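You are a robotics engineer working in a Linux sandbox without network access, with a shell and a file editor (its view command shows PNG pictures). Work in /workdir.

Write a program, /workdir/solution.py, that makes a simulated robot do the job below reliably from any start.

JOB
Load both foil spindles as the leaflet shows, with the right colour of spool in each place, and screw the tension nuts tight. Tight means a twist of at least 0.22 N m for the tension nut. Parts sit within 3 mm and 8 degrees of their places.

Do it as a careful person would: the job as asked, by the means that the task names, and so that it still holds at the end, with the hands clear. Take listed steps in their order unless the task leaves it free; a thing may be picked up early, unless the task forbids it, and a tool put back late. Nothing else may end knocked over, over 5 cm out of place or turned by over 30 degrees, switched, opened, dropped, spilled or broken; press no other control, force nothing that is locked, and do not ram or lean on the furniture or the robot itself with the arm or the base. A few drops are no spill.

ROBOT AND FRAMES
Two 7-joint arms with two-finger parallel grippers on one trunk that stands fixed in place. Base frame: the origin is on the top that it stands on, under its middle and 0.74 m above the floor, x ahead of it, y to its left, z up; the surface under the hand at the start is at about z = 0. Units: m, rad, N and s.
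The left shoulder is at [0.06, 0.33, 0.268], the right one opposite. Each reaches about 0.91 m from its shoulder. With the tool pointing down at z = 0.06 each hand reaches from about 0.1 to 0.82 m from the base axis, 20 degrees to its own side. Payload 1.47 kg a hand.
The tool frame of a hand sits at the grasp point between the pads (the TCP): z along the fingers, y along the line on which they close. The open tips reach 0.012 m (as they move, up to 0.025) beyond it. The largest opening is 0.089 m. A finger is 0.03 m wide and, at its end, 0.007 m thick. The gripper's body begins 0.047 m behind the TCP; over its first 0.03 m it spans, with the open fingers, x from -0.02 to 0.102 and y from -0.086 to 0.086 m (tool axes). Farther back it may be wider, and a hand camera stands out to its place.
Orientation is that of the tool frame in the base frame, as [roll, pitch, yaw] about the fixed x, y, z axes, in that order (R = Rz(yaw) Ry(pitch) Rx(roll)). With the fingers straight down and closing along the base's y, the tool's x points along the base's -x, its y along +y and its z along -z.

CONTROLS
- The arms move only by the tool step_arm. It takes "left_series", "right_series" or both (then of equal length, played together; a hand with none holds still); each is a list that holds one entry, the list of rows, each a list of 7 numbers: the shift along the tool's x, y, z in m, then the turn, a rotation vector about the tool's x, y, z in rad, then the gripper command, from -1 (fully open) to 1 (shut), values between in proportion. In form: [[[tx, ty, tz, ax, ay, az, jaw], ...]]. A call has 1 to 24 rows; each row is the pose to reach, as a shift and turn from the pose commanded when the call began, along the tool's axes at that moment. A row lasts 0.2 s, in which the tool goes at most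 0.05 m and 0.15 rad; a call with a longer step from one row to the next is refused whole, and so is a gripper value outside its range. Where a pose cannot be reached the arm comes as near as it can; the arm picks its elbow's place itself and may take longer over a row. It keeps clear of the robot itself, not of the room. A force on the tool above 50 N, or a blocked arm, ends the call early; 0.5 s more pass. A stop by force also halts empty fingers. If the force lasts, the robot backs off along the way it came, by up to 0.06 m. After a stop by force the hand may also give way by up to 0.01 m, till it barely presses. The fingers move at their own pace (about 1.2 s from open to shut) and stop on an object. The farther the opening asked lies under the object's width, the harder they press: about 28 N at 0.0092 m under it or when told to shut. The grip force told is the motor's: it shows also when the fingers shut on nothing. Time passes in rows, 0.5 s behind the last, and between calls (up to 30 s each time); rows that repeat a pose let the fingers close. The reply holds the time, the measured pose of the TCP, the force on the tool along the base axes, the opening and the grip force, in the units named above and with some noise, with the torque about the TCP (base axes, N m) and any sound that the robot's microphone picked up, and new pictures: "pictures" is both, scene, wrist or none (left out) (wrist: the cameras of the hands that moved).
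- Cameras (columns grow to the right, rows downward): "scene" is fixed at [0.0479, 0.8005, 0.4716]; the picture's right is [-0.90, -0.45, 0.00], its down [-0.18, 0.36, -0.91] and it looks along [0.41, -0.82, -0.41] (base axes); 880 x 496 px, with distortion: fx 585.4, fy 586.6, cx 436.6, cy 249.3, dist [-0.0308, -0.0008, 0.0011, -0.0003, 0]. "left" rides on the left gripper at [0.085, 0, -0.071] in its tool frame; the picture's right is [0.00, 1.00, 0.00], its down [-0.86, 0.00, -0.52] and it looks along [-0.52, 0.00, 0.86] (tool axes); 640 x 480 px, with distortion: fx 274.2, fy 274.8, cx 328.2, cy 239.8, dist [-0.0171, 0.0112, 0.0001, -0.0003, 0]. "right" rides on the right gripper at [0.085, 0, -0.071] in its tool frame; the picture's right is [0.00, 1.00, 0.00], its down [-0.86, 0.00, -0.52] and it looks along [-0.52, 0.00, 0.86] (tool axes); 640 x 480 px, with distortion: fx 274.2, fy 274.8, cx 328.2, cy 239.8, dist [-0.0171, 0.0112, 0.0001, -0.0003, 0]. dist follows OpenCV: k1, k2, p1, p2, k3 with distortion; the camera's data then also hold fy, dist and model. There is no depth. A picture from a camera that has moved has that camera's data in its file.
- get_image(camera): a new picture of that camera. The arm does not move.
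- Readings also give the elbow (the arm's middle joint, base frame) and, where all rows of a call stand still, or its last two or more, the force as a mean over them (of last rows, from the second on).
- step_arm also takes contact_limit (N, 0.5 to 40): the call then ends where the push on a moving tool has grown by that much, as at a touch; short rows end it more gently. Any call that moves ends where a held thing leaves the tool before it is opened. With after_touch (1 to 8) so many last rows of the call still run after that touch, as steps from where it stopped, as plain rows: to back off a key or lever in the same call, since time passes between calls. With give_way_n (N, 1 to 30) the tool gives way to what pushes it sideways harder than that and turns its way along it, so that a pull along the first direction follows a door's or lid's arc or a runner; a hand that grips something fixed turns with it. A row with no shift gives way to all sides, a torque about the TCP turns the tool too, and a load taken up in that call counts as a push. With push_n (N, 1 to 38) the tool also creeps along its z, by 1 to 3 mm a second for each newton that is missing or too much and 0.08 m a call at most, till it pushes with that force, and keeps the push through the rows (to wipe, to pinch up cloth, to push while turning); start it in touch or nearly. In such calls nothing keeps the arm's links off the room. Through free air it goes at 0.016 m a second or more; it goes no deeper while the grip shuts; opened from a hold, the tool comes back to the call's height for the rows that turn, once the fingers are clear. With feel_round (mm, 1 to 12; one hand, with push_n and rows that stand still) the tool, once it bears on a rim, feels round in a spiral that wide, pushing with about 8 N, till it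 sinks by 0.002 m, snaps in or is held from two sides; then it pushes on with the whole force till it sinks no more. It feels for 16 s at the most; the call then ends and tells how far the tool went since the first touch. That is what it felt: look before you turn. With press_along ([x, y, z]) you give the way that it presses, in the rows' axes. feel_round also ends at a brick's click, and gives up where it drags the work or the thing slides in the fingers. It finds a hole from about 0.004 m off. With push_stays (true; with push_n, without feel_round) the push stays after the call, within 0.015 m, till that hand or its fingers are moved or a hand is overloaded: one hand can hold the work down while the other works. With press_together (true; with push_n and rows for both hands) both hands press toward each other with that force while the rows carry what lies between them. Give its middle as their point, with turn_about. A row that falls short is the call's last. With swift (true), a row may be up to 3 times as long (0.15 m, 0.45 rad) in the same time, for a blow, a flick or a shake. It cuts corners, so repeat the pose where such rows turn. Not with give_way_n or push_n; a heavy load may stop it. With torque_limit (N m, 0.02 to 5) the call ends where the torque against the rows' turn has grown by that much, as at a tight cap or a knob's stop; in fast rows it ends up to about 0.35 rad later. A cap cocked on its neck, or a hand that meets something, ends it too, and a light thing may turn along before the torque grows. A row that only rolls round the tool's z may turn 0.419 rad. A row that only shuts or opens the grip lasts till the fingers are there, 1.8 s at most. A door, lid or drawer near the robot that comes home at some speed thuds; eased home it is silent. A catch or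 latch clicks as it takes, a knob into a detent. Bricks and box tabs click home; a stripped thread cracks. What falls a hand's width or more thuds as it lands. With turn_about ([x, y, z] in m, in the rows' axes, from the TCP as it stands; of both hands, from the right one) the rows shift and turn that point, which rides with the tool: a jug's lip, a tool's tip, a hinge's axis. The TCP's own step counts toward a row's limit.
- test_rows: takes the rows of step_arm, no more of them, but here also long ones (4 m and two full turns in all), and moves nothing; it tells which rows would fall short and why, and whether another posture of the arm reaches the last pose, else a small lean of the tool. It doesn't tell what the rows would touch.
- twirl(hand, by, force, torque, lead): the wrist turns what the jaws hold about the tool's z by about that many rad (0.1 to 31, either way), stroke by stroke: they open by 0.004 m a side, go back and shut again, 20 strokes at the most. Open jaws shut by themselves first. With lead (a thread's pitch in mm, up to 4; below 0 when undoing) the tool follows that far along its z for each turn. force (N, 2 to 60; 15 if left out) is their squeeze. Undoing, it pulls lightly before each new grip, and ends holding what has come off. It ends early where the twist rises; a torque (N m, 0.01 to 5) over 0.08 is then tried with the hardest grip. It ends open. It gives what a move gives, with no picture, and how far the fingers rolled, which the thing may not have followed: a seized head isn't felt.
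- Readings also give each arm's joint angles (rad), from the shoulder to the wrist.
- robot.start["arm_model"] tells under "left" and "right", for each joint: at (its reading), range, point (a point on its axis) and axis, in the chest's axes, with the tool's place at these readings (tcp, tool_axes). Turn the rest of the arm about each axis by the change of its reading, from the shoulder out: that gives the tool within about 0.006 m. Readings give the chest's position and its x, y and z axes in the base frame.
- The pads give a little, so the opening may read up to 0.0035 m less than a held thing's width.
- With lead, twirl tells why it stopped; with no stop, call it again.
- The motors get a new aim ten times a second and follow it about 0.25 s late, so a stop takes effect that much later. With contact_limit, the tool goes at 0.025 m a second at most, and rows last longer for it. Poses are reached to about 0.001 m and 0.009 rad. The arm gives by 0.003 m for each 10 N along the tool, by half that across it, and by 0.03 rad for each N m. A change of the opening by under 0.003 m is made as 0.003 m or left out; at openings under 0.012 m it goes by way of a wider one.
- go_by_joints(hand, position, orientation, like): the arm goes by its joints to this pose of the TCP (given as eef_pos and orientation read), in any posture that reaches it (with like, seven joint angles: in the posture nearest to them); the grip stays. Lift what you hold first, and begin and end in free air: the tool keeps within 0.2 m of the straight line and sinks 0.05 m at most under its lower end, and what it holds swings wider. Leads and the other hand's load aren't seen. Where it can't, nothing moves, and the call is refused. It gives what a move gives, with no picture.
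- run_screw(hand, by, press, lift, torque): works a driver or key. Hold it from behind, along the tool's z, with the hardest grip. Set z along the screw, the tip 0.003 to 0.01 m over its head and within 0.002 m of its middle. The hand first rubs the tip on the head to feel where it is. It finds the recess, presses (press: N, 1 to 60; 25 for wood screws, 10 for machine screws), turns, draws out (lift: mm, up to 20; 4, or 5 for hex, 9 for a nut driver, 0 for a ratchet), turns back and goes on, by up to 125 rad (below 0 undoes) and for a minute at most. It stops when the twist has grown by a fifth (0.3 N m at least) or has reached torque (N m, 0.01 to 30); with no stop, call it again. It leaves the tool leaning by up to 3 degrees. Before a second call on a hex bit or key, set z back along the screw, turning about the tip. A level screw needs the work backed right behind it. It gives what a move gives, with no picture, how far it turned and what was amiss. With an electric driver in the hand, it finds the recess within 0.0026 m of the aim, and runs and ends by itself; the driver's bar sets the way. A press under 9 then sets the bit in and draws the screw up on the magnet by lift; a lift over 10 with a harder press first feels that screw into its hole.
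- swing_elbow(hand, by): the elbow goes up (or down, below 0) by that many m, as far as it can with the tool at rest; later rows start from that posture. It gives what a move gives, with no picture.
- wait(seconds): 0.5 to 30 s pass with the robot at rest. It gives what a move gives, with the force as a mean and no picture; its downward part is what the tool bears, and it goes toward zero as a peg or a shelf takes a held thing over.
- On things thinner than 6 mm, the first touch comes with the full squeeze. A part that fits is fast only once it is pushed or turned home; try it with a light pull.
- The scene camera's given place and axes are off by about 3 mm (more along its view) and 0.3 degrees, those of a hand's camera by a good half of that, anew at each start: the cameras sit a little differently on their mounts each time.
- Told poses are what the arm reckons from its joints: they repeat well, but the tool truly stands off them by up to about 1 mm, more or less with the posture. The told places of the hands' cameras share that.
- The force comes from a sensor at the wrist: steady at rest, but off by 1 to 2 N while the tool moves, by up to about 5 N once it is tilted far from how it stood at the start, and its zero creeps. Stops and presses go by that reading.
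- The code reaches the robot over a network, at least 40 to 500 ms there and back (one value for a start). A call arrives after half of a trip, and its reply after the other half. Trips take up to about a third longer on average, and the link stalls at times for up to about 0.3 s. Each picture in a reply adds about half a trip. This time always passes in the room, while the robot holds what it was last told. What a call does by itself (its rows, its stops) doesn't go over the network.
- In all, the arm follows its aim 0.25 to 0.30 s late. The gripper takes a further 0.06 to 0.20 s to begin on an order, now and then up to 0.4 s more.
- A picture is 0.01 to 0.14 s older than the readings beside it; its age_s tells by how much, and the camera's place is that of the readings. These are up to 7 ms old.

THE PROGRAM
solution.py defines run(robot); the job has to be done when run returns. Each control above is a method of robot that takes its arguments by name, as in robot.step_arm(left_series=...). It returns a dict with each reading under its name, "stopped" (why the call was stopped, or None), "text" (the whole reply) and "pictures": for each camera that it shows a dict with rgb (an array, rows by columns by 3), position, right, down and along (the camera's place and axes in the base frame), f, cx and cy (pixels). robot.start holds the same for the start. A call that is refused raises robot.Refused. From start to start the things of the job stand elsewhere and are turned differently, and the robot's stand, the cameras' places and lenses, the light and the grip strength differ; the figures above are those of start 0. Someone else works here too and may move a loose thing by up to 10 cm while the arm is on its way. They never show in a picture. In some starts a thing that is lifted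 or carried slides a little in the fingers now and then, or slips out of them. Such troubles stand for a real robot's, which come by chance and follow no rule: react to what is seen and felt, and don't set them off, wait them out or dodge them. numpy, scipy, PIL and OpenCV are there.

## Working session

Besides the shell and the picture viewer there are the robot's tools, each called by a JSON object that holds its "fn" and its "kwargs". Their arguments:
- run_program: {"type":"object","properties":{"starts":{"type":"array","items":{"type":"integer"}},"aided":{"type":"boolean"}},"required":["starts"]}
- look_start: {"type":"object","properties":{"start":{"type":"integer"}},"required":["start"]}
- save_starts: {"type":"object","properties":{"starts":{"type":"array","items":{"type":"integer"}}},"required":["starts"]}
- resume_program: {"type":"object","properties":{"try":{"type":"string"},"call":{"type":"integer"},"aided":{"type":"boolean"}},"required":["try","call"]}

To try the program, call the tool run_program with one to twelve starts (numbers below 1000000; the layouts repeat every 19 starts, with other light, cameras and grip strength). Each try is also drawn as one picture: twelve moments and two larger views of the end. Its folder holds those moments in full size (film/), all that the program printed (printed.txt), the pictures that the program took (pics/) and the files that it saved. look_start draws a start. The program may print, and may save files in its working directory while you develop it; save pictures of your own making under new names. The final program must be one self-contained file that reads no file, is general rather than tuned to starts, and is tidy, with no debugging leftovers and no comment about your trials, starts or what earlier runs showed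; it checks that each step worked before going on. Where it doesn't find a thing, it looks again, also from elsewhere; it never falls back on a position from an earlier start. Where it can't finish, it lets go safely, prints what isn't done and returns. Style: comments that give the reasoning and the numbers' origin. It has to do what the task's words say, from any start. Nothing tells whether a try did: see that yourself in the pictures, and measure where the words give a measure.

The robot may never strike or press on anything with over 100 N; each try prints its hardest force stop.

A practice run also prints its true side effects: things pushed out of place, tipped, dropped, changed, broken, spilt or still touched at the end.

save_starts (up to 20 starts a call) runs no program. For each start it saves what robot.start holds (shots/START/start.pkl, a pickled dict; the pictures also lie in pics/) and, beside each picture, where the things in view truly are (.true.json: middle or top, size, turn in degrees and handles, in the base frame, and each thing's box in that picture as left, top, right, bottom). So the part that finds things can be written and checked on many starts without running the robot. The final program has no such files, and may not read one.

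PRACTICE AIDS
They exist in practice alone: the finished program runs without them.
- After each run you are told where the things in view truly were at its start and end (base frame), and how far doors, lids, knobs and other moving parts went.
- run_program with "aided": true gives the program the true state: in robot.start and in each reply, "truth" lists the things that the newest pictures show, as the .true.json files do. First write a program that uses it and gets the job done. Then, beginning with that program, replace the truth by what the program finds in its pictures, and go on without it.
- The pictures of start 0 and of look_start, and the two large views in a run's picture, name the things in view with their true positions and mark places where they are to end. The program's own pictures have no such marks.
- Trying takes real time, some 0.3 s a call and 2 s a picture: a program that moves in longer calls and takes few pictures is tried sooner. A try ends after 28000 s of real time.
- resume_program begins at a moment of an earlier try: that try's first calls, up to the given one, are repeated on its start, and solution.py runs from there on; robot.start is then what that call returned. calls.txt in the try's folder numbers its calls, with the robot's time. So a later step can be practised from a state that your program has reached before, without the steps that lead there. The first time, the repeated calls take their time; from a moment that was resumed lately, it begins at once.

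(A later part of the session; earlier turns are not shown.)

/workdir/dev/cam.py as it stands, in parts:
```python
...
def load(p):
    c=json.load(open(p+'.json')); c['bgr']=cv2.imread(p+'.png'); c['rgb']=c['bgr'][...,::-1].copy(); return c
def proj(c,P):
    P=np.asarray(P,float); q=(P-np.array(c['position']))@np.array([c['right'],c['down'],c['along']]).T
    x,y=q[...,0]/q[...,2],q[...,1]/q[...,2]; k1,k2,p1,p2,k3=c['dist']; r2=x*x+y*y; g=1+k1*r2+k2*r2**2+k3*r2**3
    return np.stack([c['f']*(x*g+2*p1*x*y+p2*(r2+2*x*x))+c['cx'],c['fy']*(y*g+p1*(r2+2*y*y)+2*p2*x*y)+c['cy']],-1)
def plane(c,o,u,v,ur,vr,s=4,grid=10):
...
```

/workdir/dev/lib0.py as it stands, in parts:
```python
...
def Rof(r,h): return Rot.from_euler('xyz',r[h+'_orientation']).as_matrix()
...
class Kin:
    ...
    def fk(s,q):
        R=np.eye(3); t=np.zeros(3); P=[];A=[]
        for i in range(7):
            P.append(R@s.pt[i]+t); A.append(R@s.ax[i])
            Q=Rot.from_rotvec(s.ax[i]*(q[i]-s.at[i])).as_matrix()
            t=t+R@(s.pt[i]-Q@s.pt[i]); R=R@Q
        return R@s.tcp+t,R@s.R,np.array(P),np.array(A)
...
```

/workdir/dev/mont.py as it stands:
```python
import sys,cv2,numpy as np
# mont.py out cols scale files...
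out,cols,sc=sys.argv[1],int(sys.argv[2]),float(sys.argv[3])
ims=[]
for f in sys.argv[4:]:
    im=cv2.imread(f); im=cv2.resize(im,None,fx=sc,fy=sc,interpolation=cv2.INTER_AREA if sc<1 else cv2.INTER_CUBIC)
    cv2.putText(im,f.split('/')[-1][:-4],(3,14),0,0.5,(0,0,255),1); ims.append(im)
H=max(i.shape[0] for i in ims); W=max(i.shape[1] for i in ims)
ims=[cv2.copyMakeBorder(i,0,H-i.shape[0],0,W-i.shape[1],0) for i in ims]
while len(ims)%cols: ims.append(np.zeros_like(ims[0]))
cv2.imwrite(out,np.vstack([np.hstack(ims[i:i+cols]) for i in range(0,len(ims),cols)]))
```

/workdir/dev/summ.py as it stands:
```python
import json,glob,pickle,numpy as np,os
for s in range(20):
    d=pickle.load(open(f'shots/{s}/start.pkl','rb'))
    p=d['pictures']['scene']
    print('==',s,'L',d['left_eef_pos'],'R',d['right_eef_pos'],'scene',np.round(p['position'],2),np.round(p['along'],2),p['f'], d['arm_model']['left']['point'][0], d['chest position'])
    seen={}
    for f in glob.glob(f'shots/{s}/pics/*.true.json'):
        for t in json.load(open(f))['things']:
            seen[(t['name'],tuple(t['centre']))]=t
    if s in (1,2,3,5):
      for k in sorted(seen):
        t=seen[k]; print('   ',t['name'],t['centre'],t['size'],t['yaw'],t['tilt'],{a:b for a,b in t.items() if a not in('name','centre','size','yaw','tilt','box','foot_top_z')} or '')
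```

View /workdir/dev/a.png

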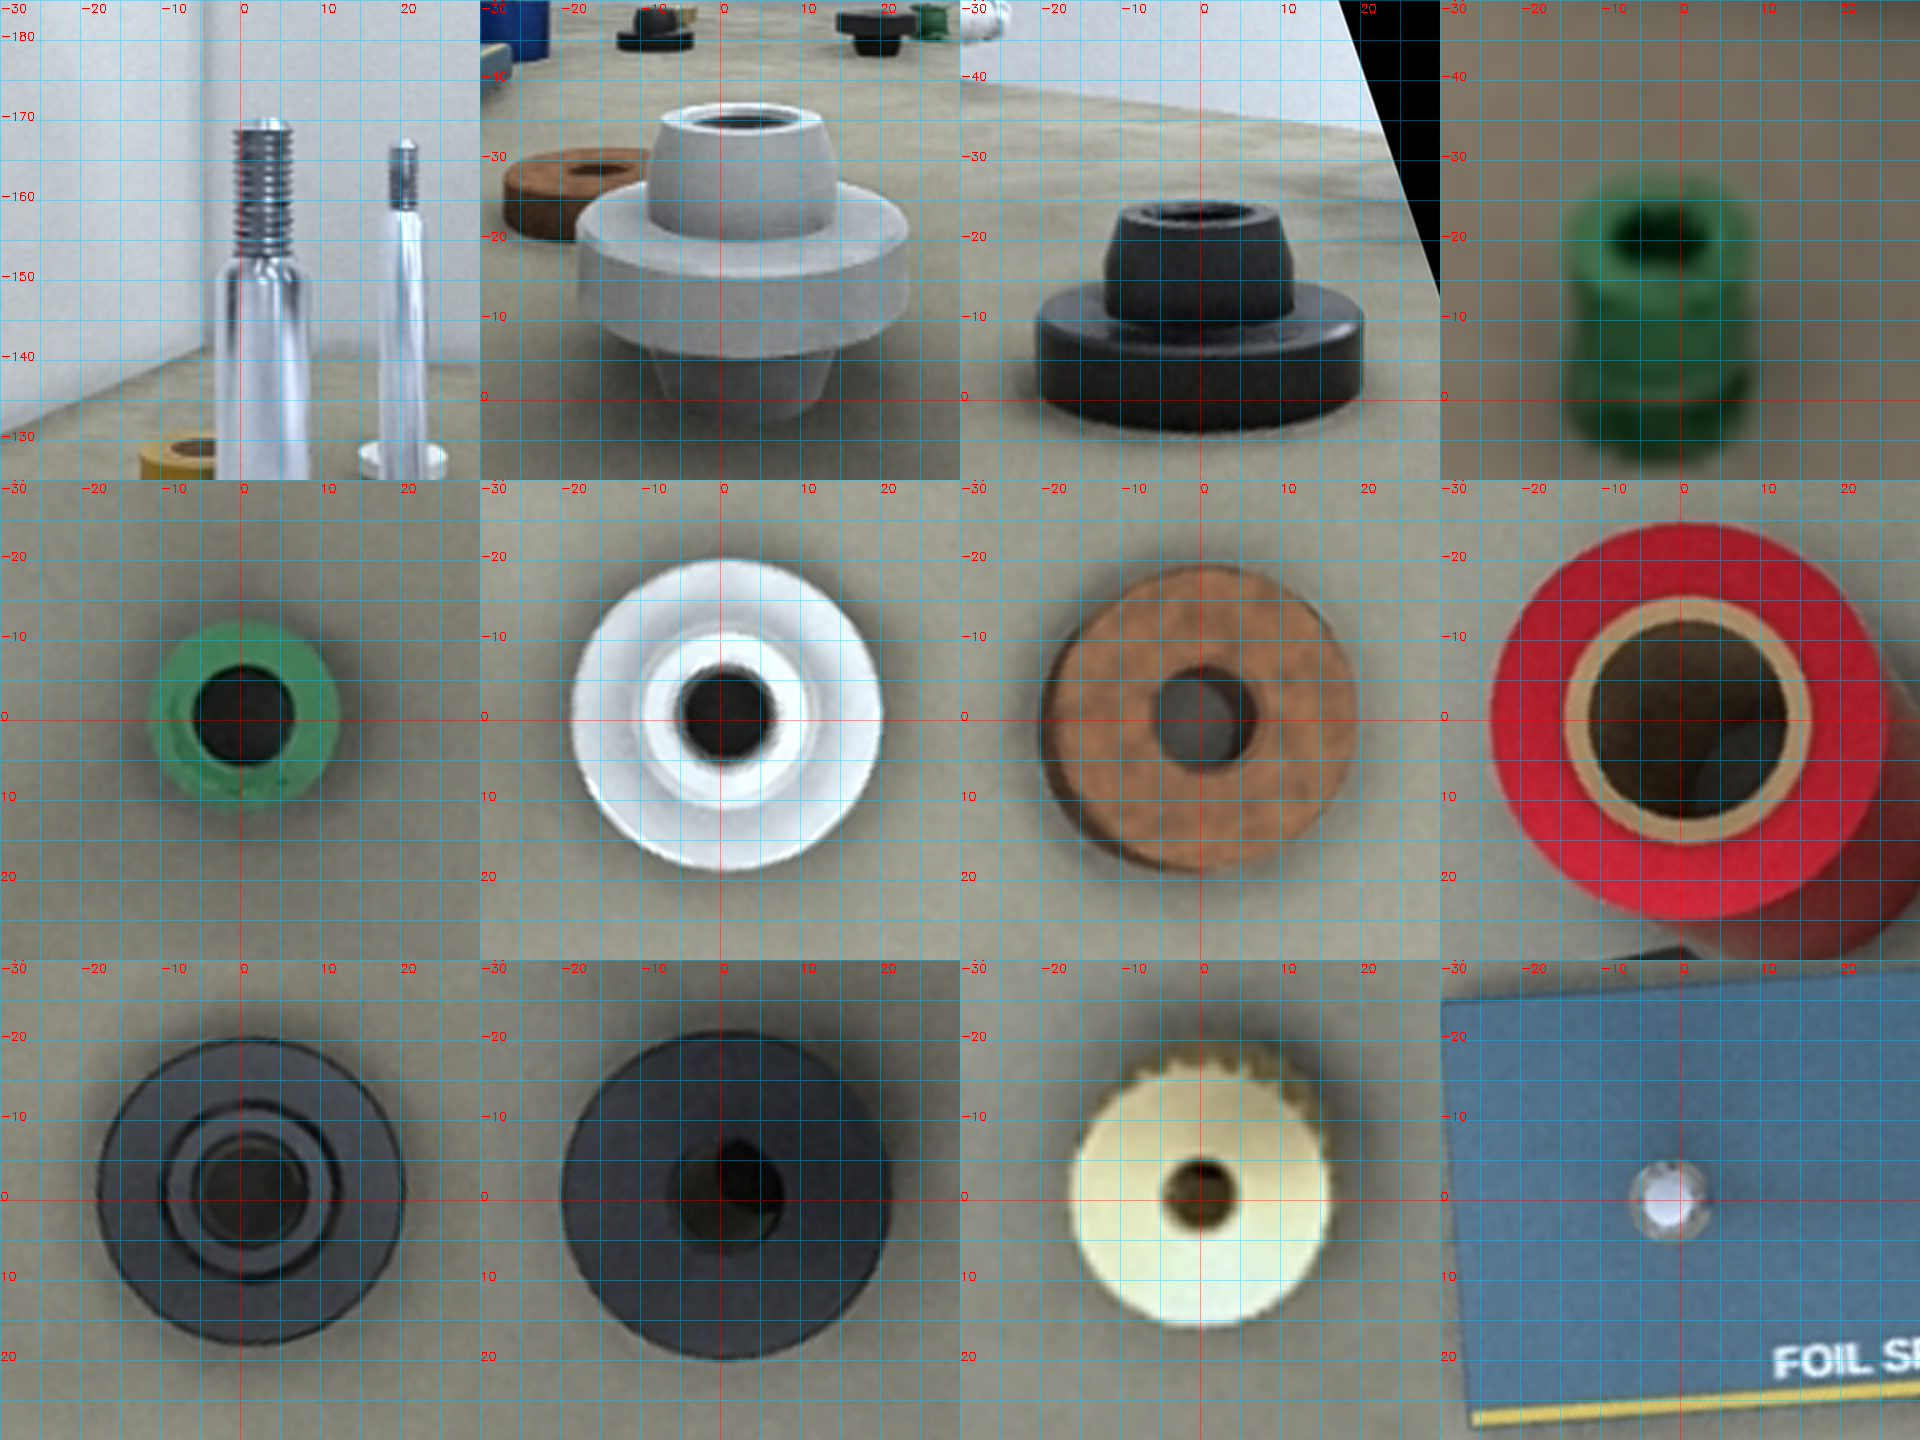

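```bash
cd /workdir; cat > dev/t.py <<'E'
import sys; sys.path.insert(0,'dev')
from cam import *
ims=[]
for s in range(20):
    out=None
    U,V=np.meshgrid(np.arange(-0.95,0.85,0.0047),np.arange(-1.05,0.35,0.0047)); P=np.stack([-V,-U-0.1,0*U],-1)
    out=np.zeros(P.shape,np.uint8)
    for n in ('scene','left','right'):
        c=load(f'shots/{s}/pics/000_{n}'); m=proj(c,P).astype(np.float32)
        q=(P-c['position']); z=q@c['along']; ok=(z>0.55*np.linalg.norm(q,axis=-1))&(m[...,0]>0)&(m[...,0]<c['bgr'].shape[1]-1)&(m[...,1]>0)&(m[...,1]<c['bgr'].shape[0]-1)
        if n!='scene': ok&=(m[...,1]<285)|((m[...,1]<440)&(abs(m[...,0]-325)<100))
        out[ok]=cv2.remap(c['bgr'],m[...,0],m[...,1],cv2.INTER_LINEAR)[ok]
    def px(x,y): return (int((-y-0.1+0.95)/0.0047),int((-x+1.05)/0.0047))
    for y in(-.33,.33): cv2.circle(out,px(.06,y),13,(0,0,255),1); cv2.circle(out,px(.06,y),int(.3/.0047),(255,0,0),1)
    cv2.circle(out,px(0,0),2,(0,0,255),1);cv2.circle(out,px(0,0),int(.7/.0047),(0,255,0),1)
    cv2.putText(out,str(s),(3,14),0,0.5,(0,0,255),1)
    ims.append(out)
cv2.imwrite('dev/a.png',np.vstack([np.hstack(ims[i:i+5]) for i in range(0,20,5)]))
E
python3 dev/t.py
```

```text
(no output)
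```

View /workdir/dev/a.png

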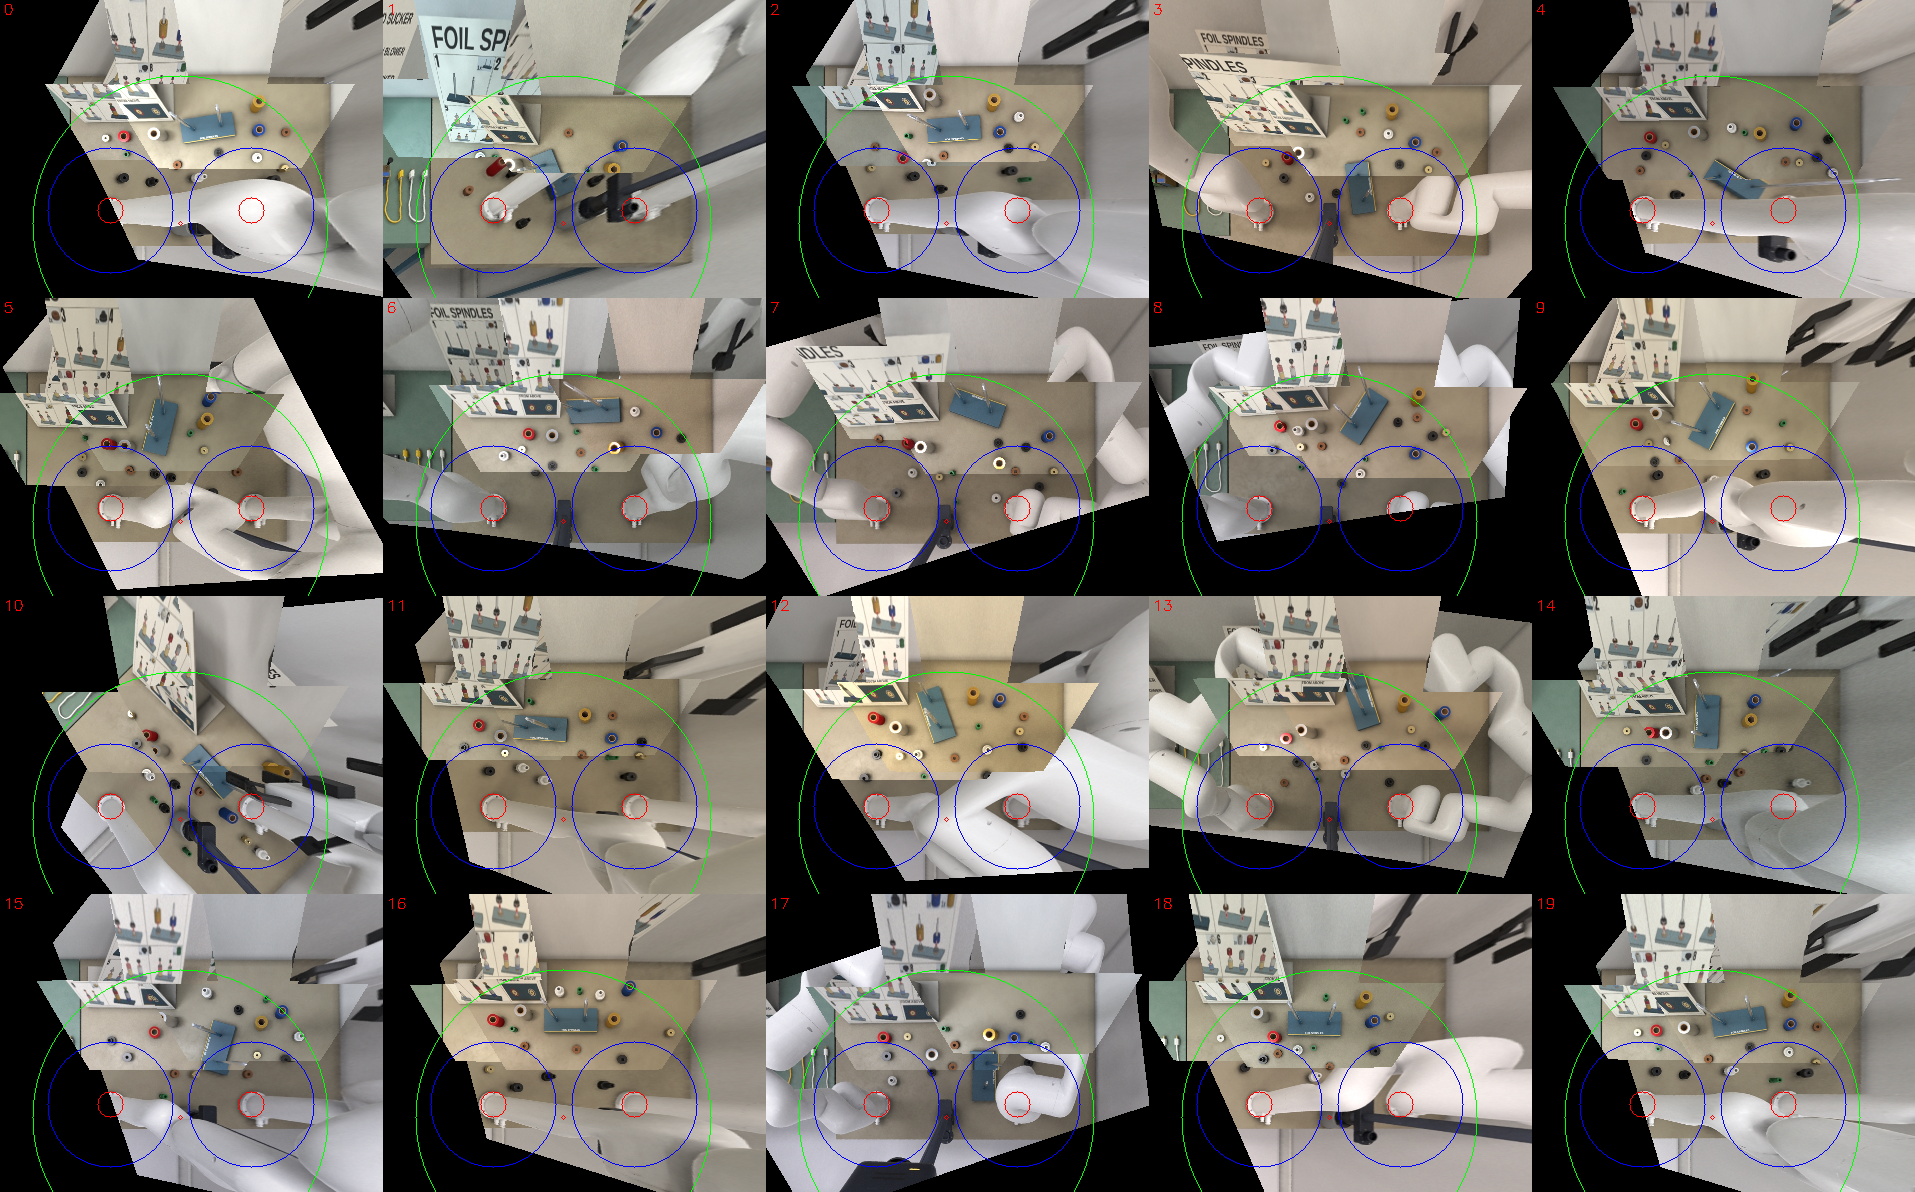

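```bash
cd /workdir; python3 dev/mont.py dev/a.png 2 1 shots/10/pics/000_scene.png shots/10/pics/000_right.png shots/17/pics/000_scene.png shots/10/pics/000_left.png; sed -i 's/(1,2,3,5)/(10,)/' dev/summ.py; python3 dev/summ.py | grep -v ==
```

```text
    brake disc [0.137, -0.078, 0.005] [0.038, 0.038, 0.01] -1.0 0 
    double cone [-0.135, -0.344, 0.017] [0.042, 0.042, 0.034] -56.0 0 
    double cone [0.218, 0.163, 0.017] [0.042, 0.042, 0.034] -76.0 0 
    end cone [0.062, 0.084, 0.011] [0.042, 0.042, 0.022] 139.0 0 
    end cone [0.17, 0.036, 0.011] [0.042, 0.042, 0.022] 161.0 0 
    end cone [0.353, 0.206, 0.011] [0.042, 0.042, 0.022] -160.0 180 
    narrow foil spool [0.037, -0.196, 0.015] [0.05, 0.05, 0.03] 81.0 0 
    narrow foil spool [0.393, 0.137, 0.015] [0.05, 0.05, 0.03] -121.0 0 
    spindle leaflet [0.61, 0.011, 0.133] [0.42, 0.193, 0.265] -134.0 0 
    spindle stand [0.231, -0.129, 0.085] [0.24, 0.11, 0.169] -138.0 0 
    tension nut [-0.082, -0.288, 0.008] [0.034, 0.034, 0.016] -149.0 0 
    tension nut [0.489, 0.232, 0.008] [0.034, 0.034, 0.016] 21.0 0 
    tension spring [-0.134, -0.015, 0.01] [0.024, 0.024, 0.02] -112.0 0 
    tension spring [0.101, 0.134, 0.01] [0.024, 0.024, 0.02] 129.0 0 
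    wide foil spool [0.25, -0.403, 0.025] [0.05, 0.05, 0.05] -38.0 0 
    wide foil spool [0.323, 0.081, 0.025] [0.05, 0.05, 0.05] 67.0 0 
```

View /workdir/dev/a.png

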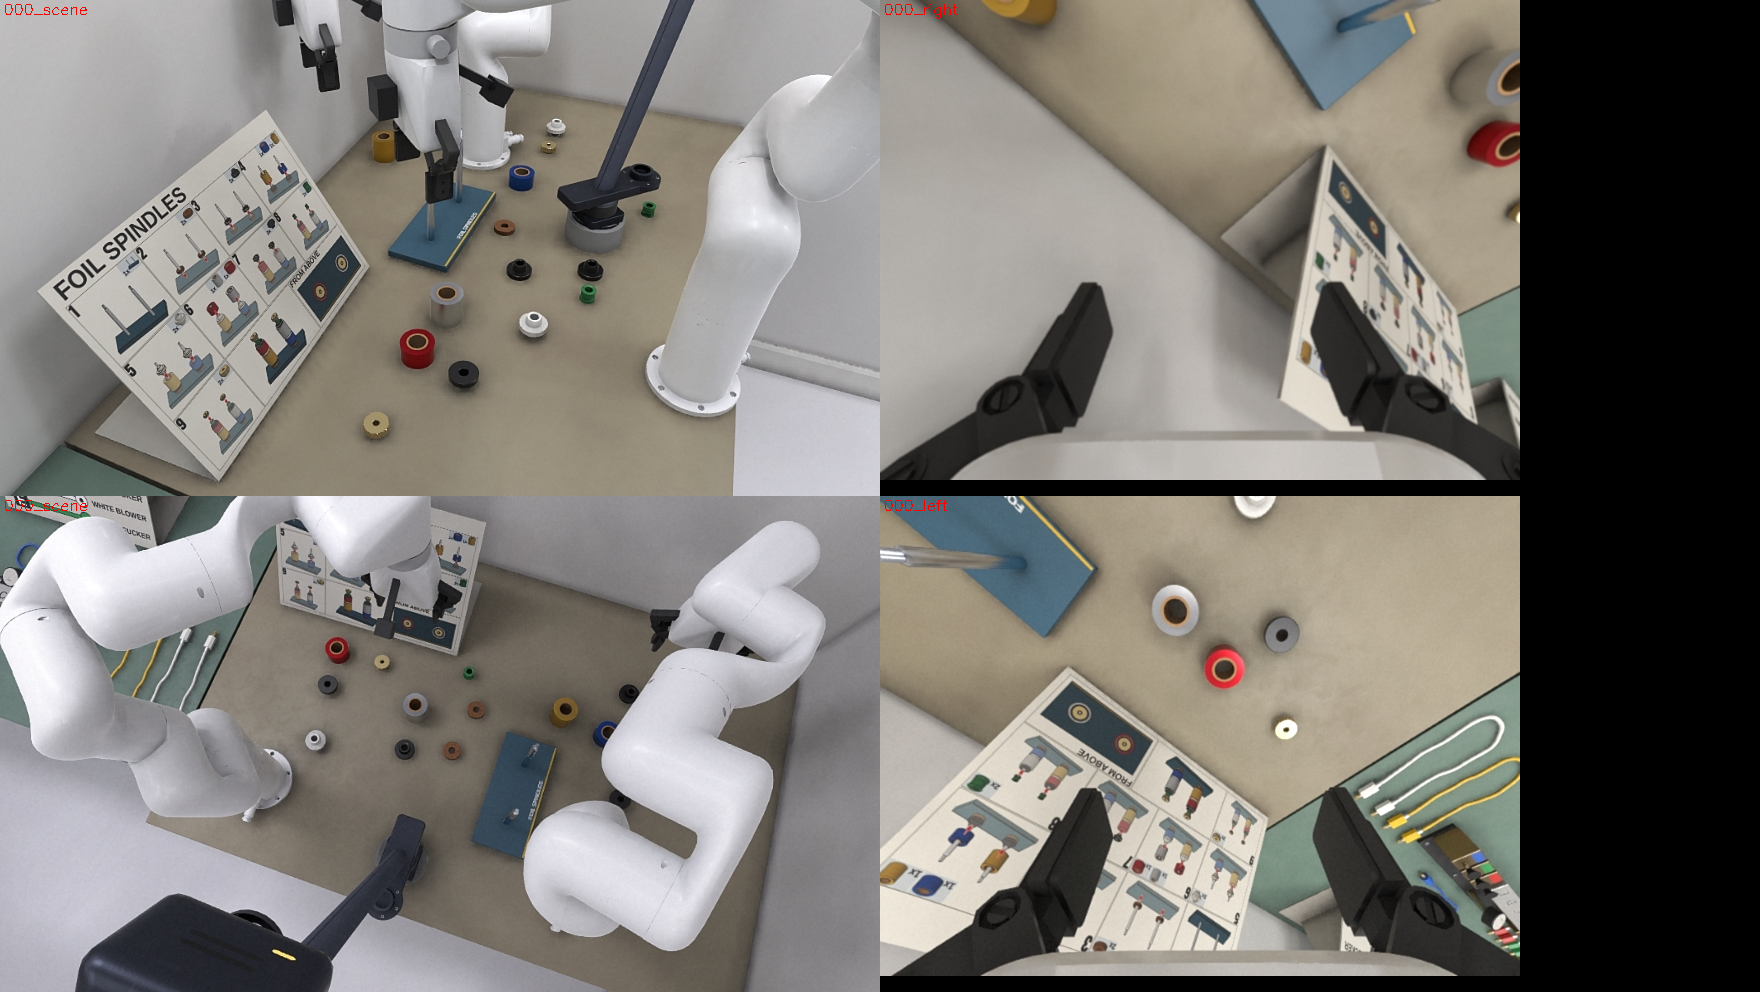

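```bash
cd /workdir; cat > dev/t.py <<'E'
import sys; sys.path.insert(0,'dev')
from cam import *
from lib0 import *
np.set_printoptions(precision=4,suppress=True,linewidth=150)
ims=[plane(load(f'shots/{s}/pics/000_scene'),[0,0,0],[1,0,0],[0,0,-1],(-300,120),(-800,40),1.1,grid=25) for s in (1,10,18,9)]
cv2.imwrite('dev/a.png',np.hstack(ims))
for s in (0,1,2,3,10,19):
    d=pickle.load(open(f'shots/{s}/start.pkl','rb'))
    for h in ('left','right'):
        c=d['pictures'][h]; R=Rof(d,h)
        print(s,h,R.T@(c['position']-d[h+'_eef_pos']),R.T@c['along'],R.T@c['right'],c['f'],c['cx'],c['cy'])
d=pickle.load(open('shots/2/start.pkl','rb'))
k=Kin(d['arm_model']['left'],np.array(d['chest position']))
def track(q,q1):
    q=np.array(q); p0,R0,_,_=k.fk(q); p1,R1,_,_=k.fk(q1); rv=Rot.from_matrix(R0.T@R1).as_rotvec()
    for t in np.linspace(0,1,40):
        p=p0+(p1-p0)*t; R=R0@Rot.from_rotvec(rv*t).as_matrix()
        for _ in range(3):
            a,b,P,A=k.fk(q); e=np.r_[p-a,0.3*Rot.from_matrix(R@b.T).as_rotvec()]
            J=np.r_[np.cross(A,a-P).T,0.3*A.T]; q+=np.linalg.pinv(J)@e
    print(q,q1)
track([0.579, -0.412, 0.042, 2.236, 0.012, 1.318, 2.356],[0.766, -0.216, -0.169, 2.527, 0.77, 0.433, 1.89])
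track([0.766, -0.216, -0.169, 2.527, 0.77, 0.433, 1.89],[0.878, -0.096, -0.246, 2.508, 1.25, 0.353, 1.44])
track([-1.447, -0.52, 1.92, 1.787, -2.262, -0.754, 2.452],[-1.023, -0.154, 1.454, 2.115, -2.546, -0.593, 2.391])
track([2.082, -1.121, -0.915, 2.176, -0.817, 1.778, -1.789],[1.766, -0.808, -0.867, 2.213, -0.581, 1.536, -0.466])
E
python3 dev/t.py
```

```text
0 left [ 0.083   0.0002 -0.0715] [-0.5176 -0.0027  0.8556] [-0.0003  1.      0.003 ] 274.2 328.2 239.8
0 right [ 0.0837 -0.0007 -0.071 ] [-0.5183 -0.0023  0.8552] [0.0005 1.     0.003 ] 274.2 328.2 239.8
1 left [ 0.085  -0.0012 -0.0709] [-0.5191 -0.0001  0.8548] [-0.0002  1.      0.0001] 274.2 328.2 239.8
1 right [ 0.0857 -0.001  -0.0708] [-0.518   0.0007  0.8554] [ 0.0002  1.     -0.0007] 274.2 328.2 239.8
2 left [ 0.0857 -0.0018 -0.0715] [-0.5162 -0.0003  0.8564] [0.0002 1.     0.0004] 274.2 328.2 239.8
2 right [ 0.0862 -0.0007 -0.0712] [-0.5173 -0.0009  0.8558] [0.0012 1.     0.0019] 274.2 328.2 239.8
3 left [ 0.0868  0.0015 -0.0714] [-0.5172  0.0007  0.8558] [ 0.      1.     -0.0007] 274.2 328.2 239.8
3 right [ 0.0852  0.0013 -0.0715] [-0.5168  0.0013  0.8561] [-0.0006  1.     -0.0019] 274.2 328.2 239.8
10 left [ 0.0848 -0.0016 -0.0711] [-0.5175  0.0011  0.8557] [ 0.0011  1.     -0.0006] 274.2 328.2 239.8
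10 right [ 0.0854 -0.0011 -0.0712] [-0.5168  0.0015  0.8562] [ 0.0006  1.     -0.0015] 274.2 328.2 239.8
19 left [ 0.0836 -0.0005 -0.0712] [-0.518  -0.0007  0.8554] [-0.0001  1.      0.0006] 274.2 328.2 239.8
19 right [ 0.0845 -0.0006 -0.071 ] [-0.5187 -0.0011  0.855 ] [-0.0001  1.      0.0012] 274.2 328.2 239.8
[ 0.785  -0.217  -0.1877  2.5278  0.7631  0.4302  1.8948] [0.766, -0.216, -0.169, 2.527, 0.77, 0.433, 1.89]
[ 0.8702 -0.0958 -0.2383  2.5079  1.2508  0.3537  1.4396] [0.878, -0.096, -0.246, 2.508, 1.25, 0.353, 1.44]
[-1.0198 -0.1447  1.4584  2.1123 -2.5658 -0.5886  2.4099] [-1.023, -0.154, 1.454, 2.115, -2.546, -0.593, 2.391]
[ 1.7663 -0.8083 -0.8671  2.213  -0.5812  1.5362 -0.4658] [1.766, -0.808, -0.867, 2.213, -0.581, 1.536, -0.466]
```

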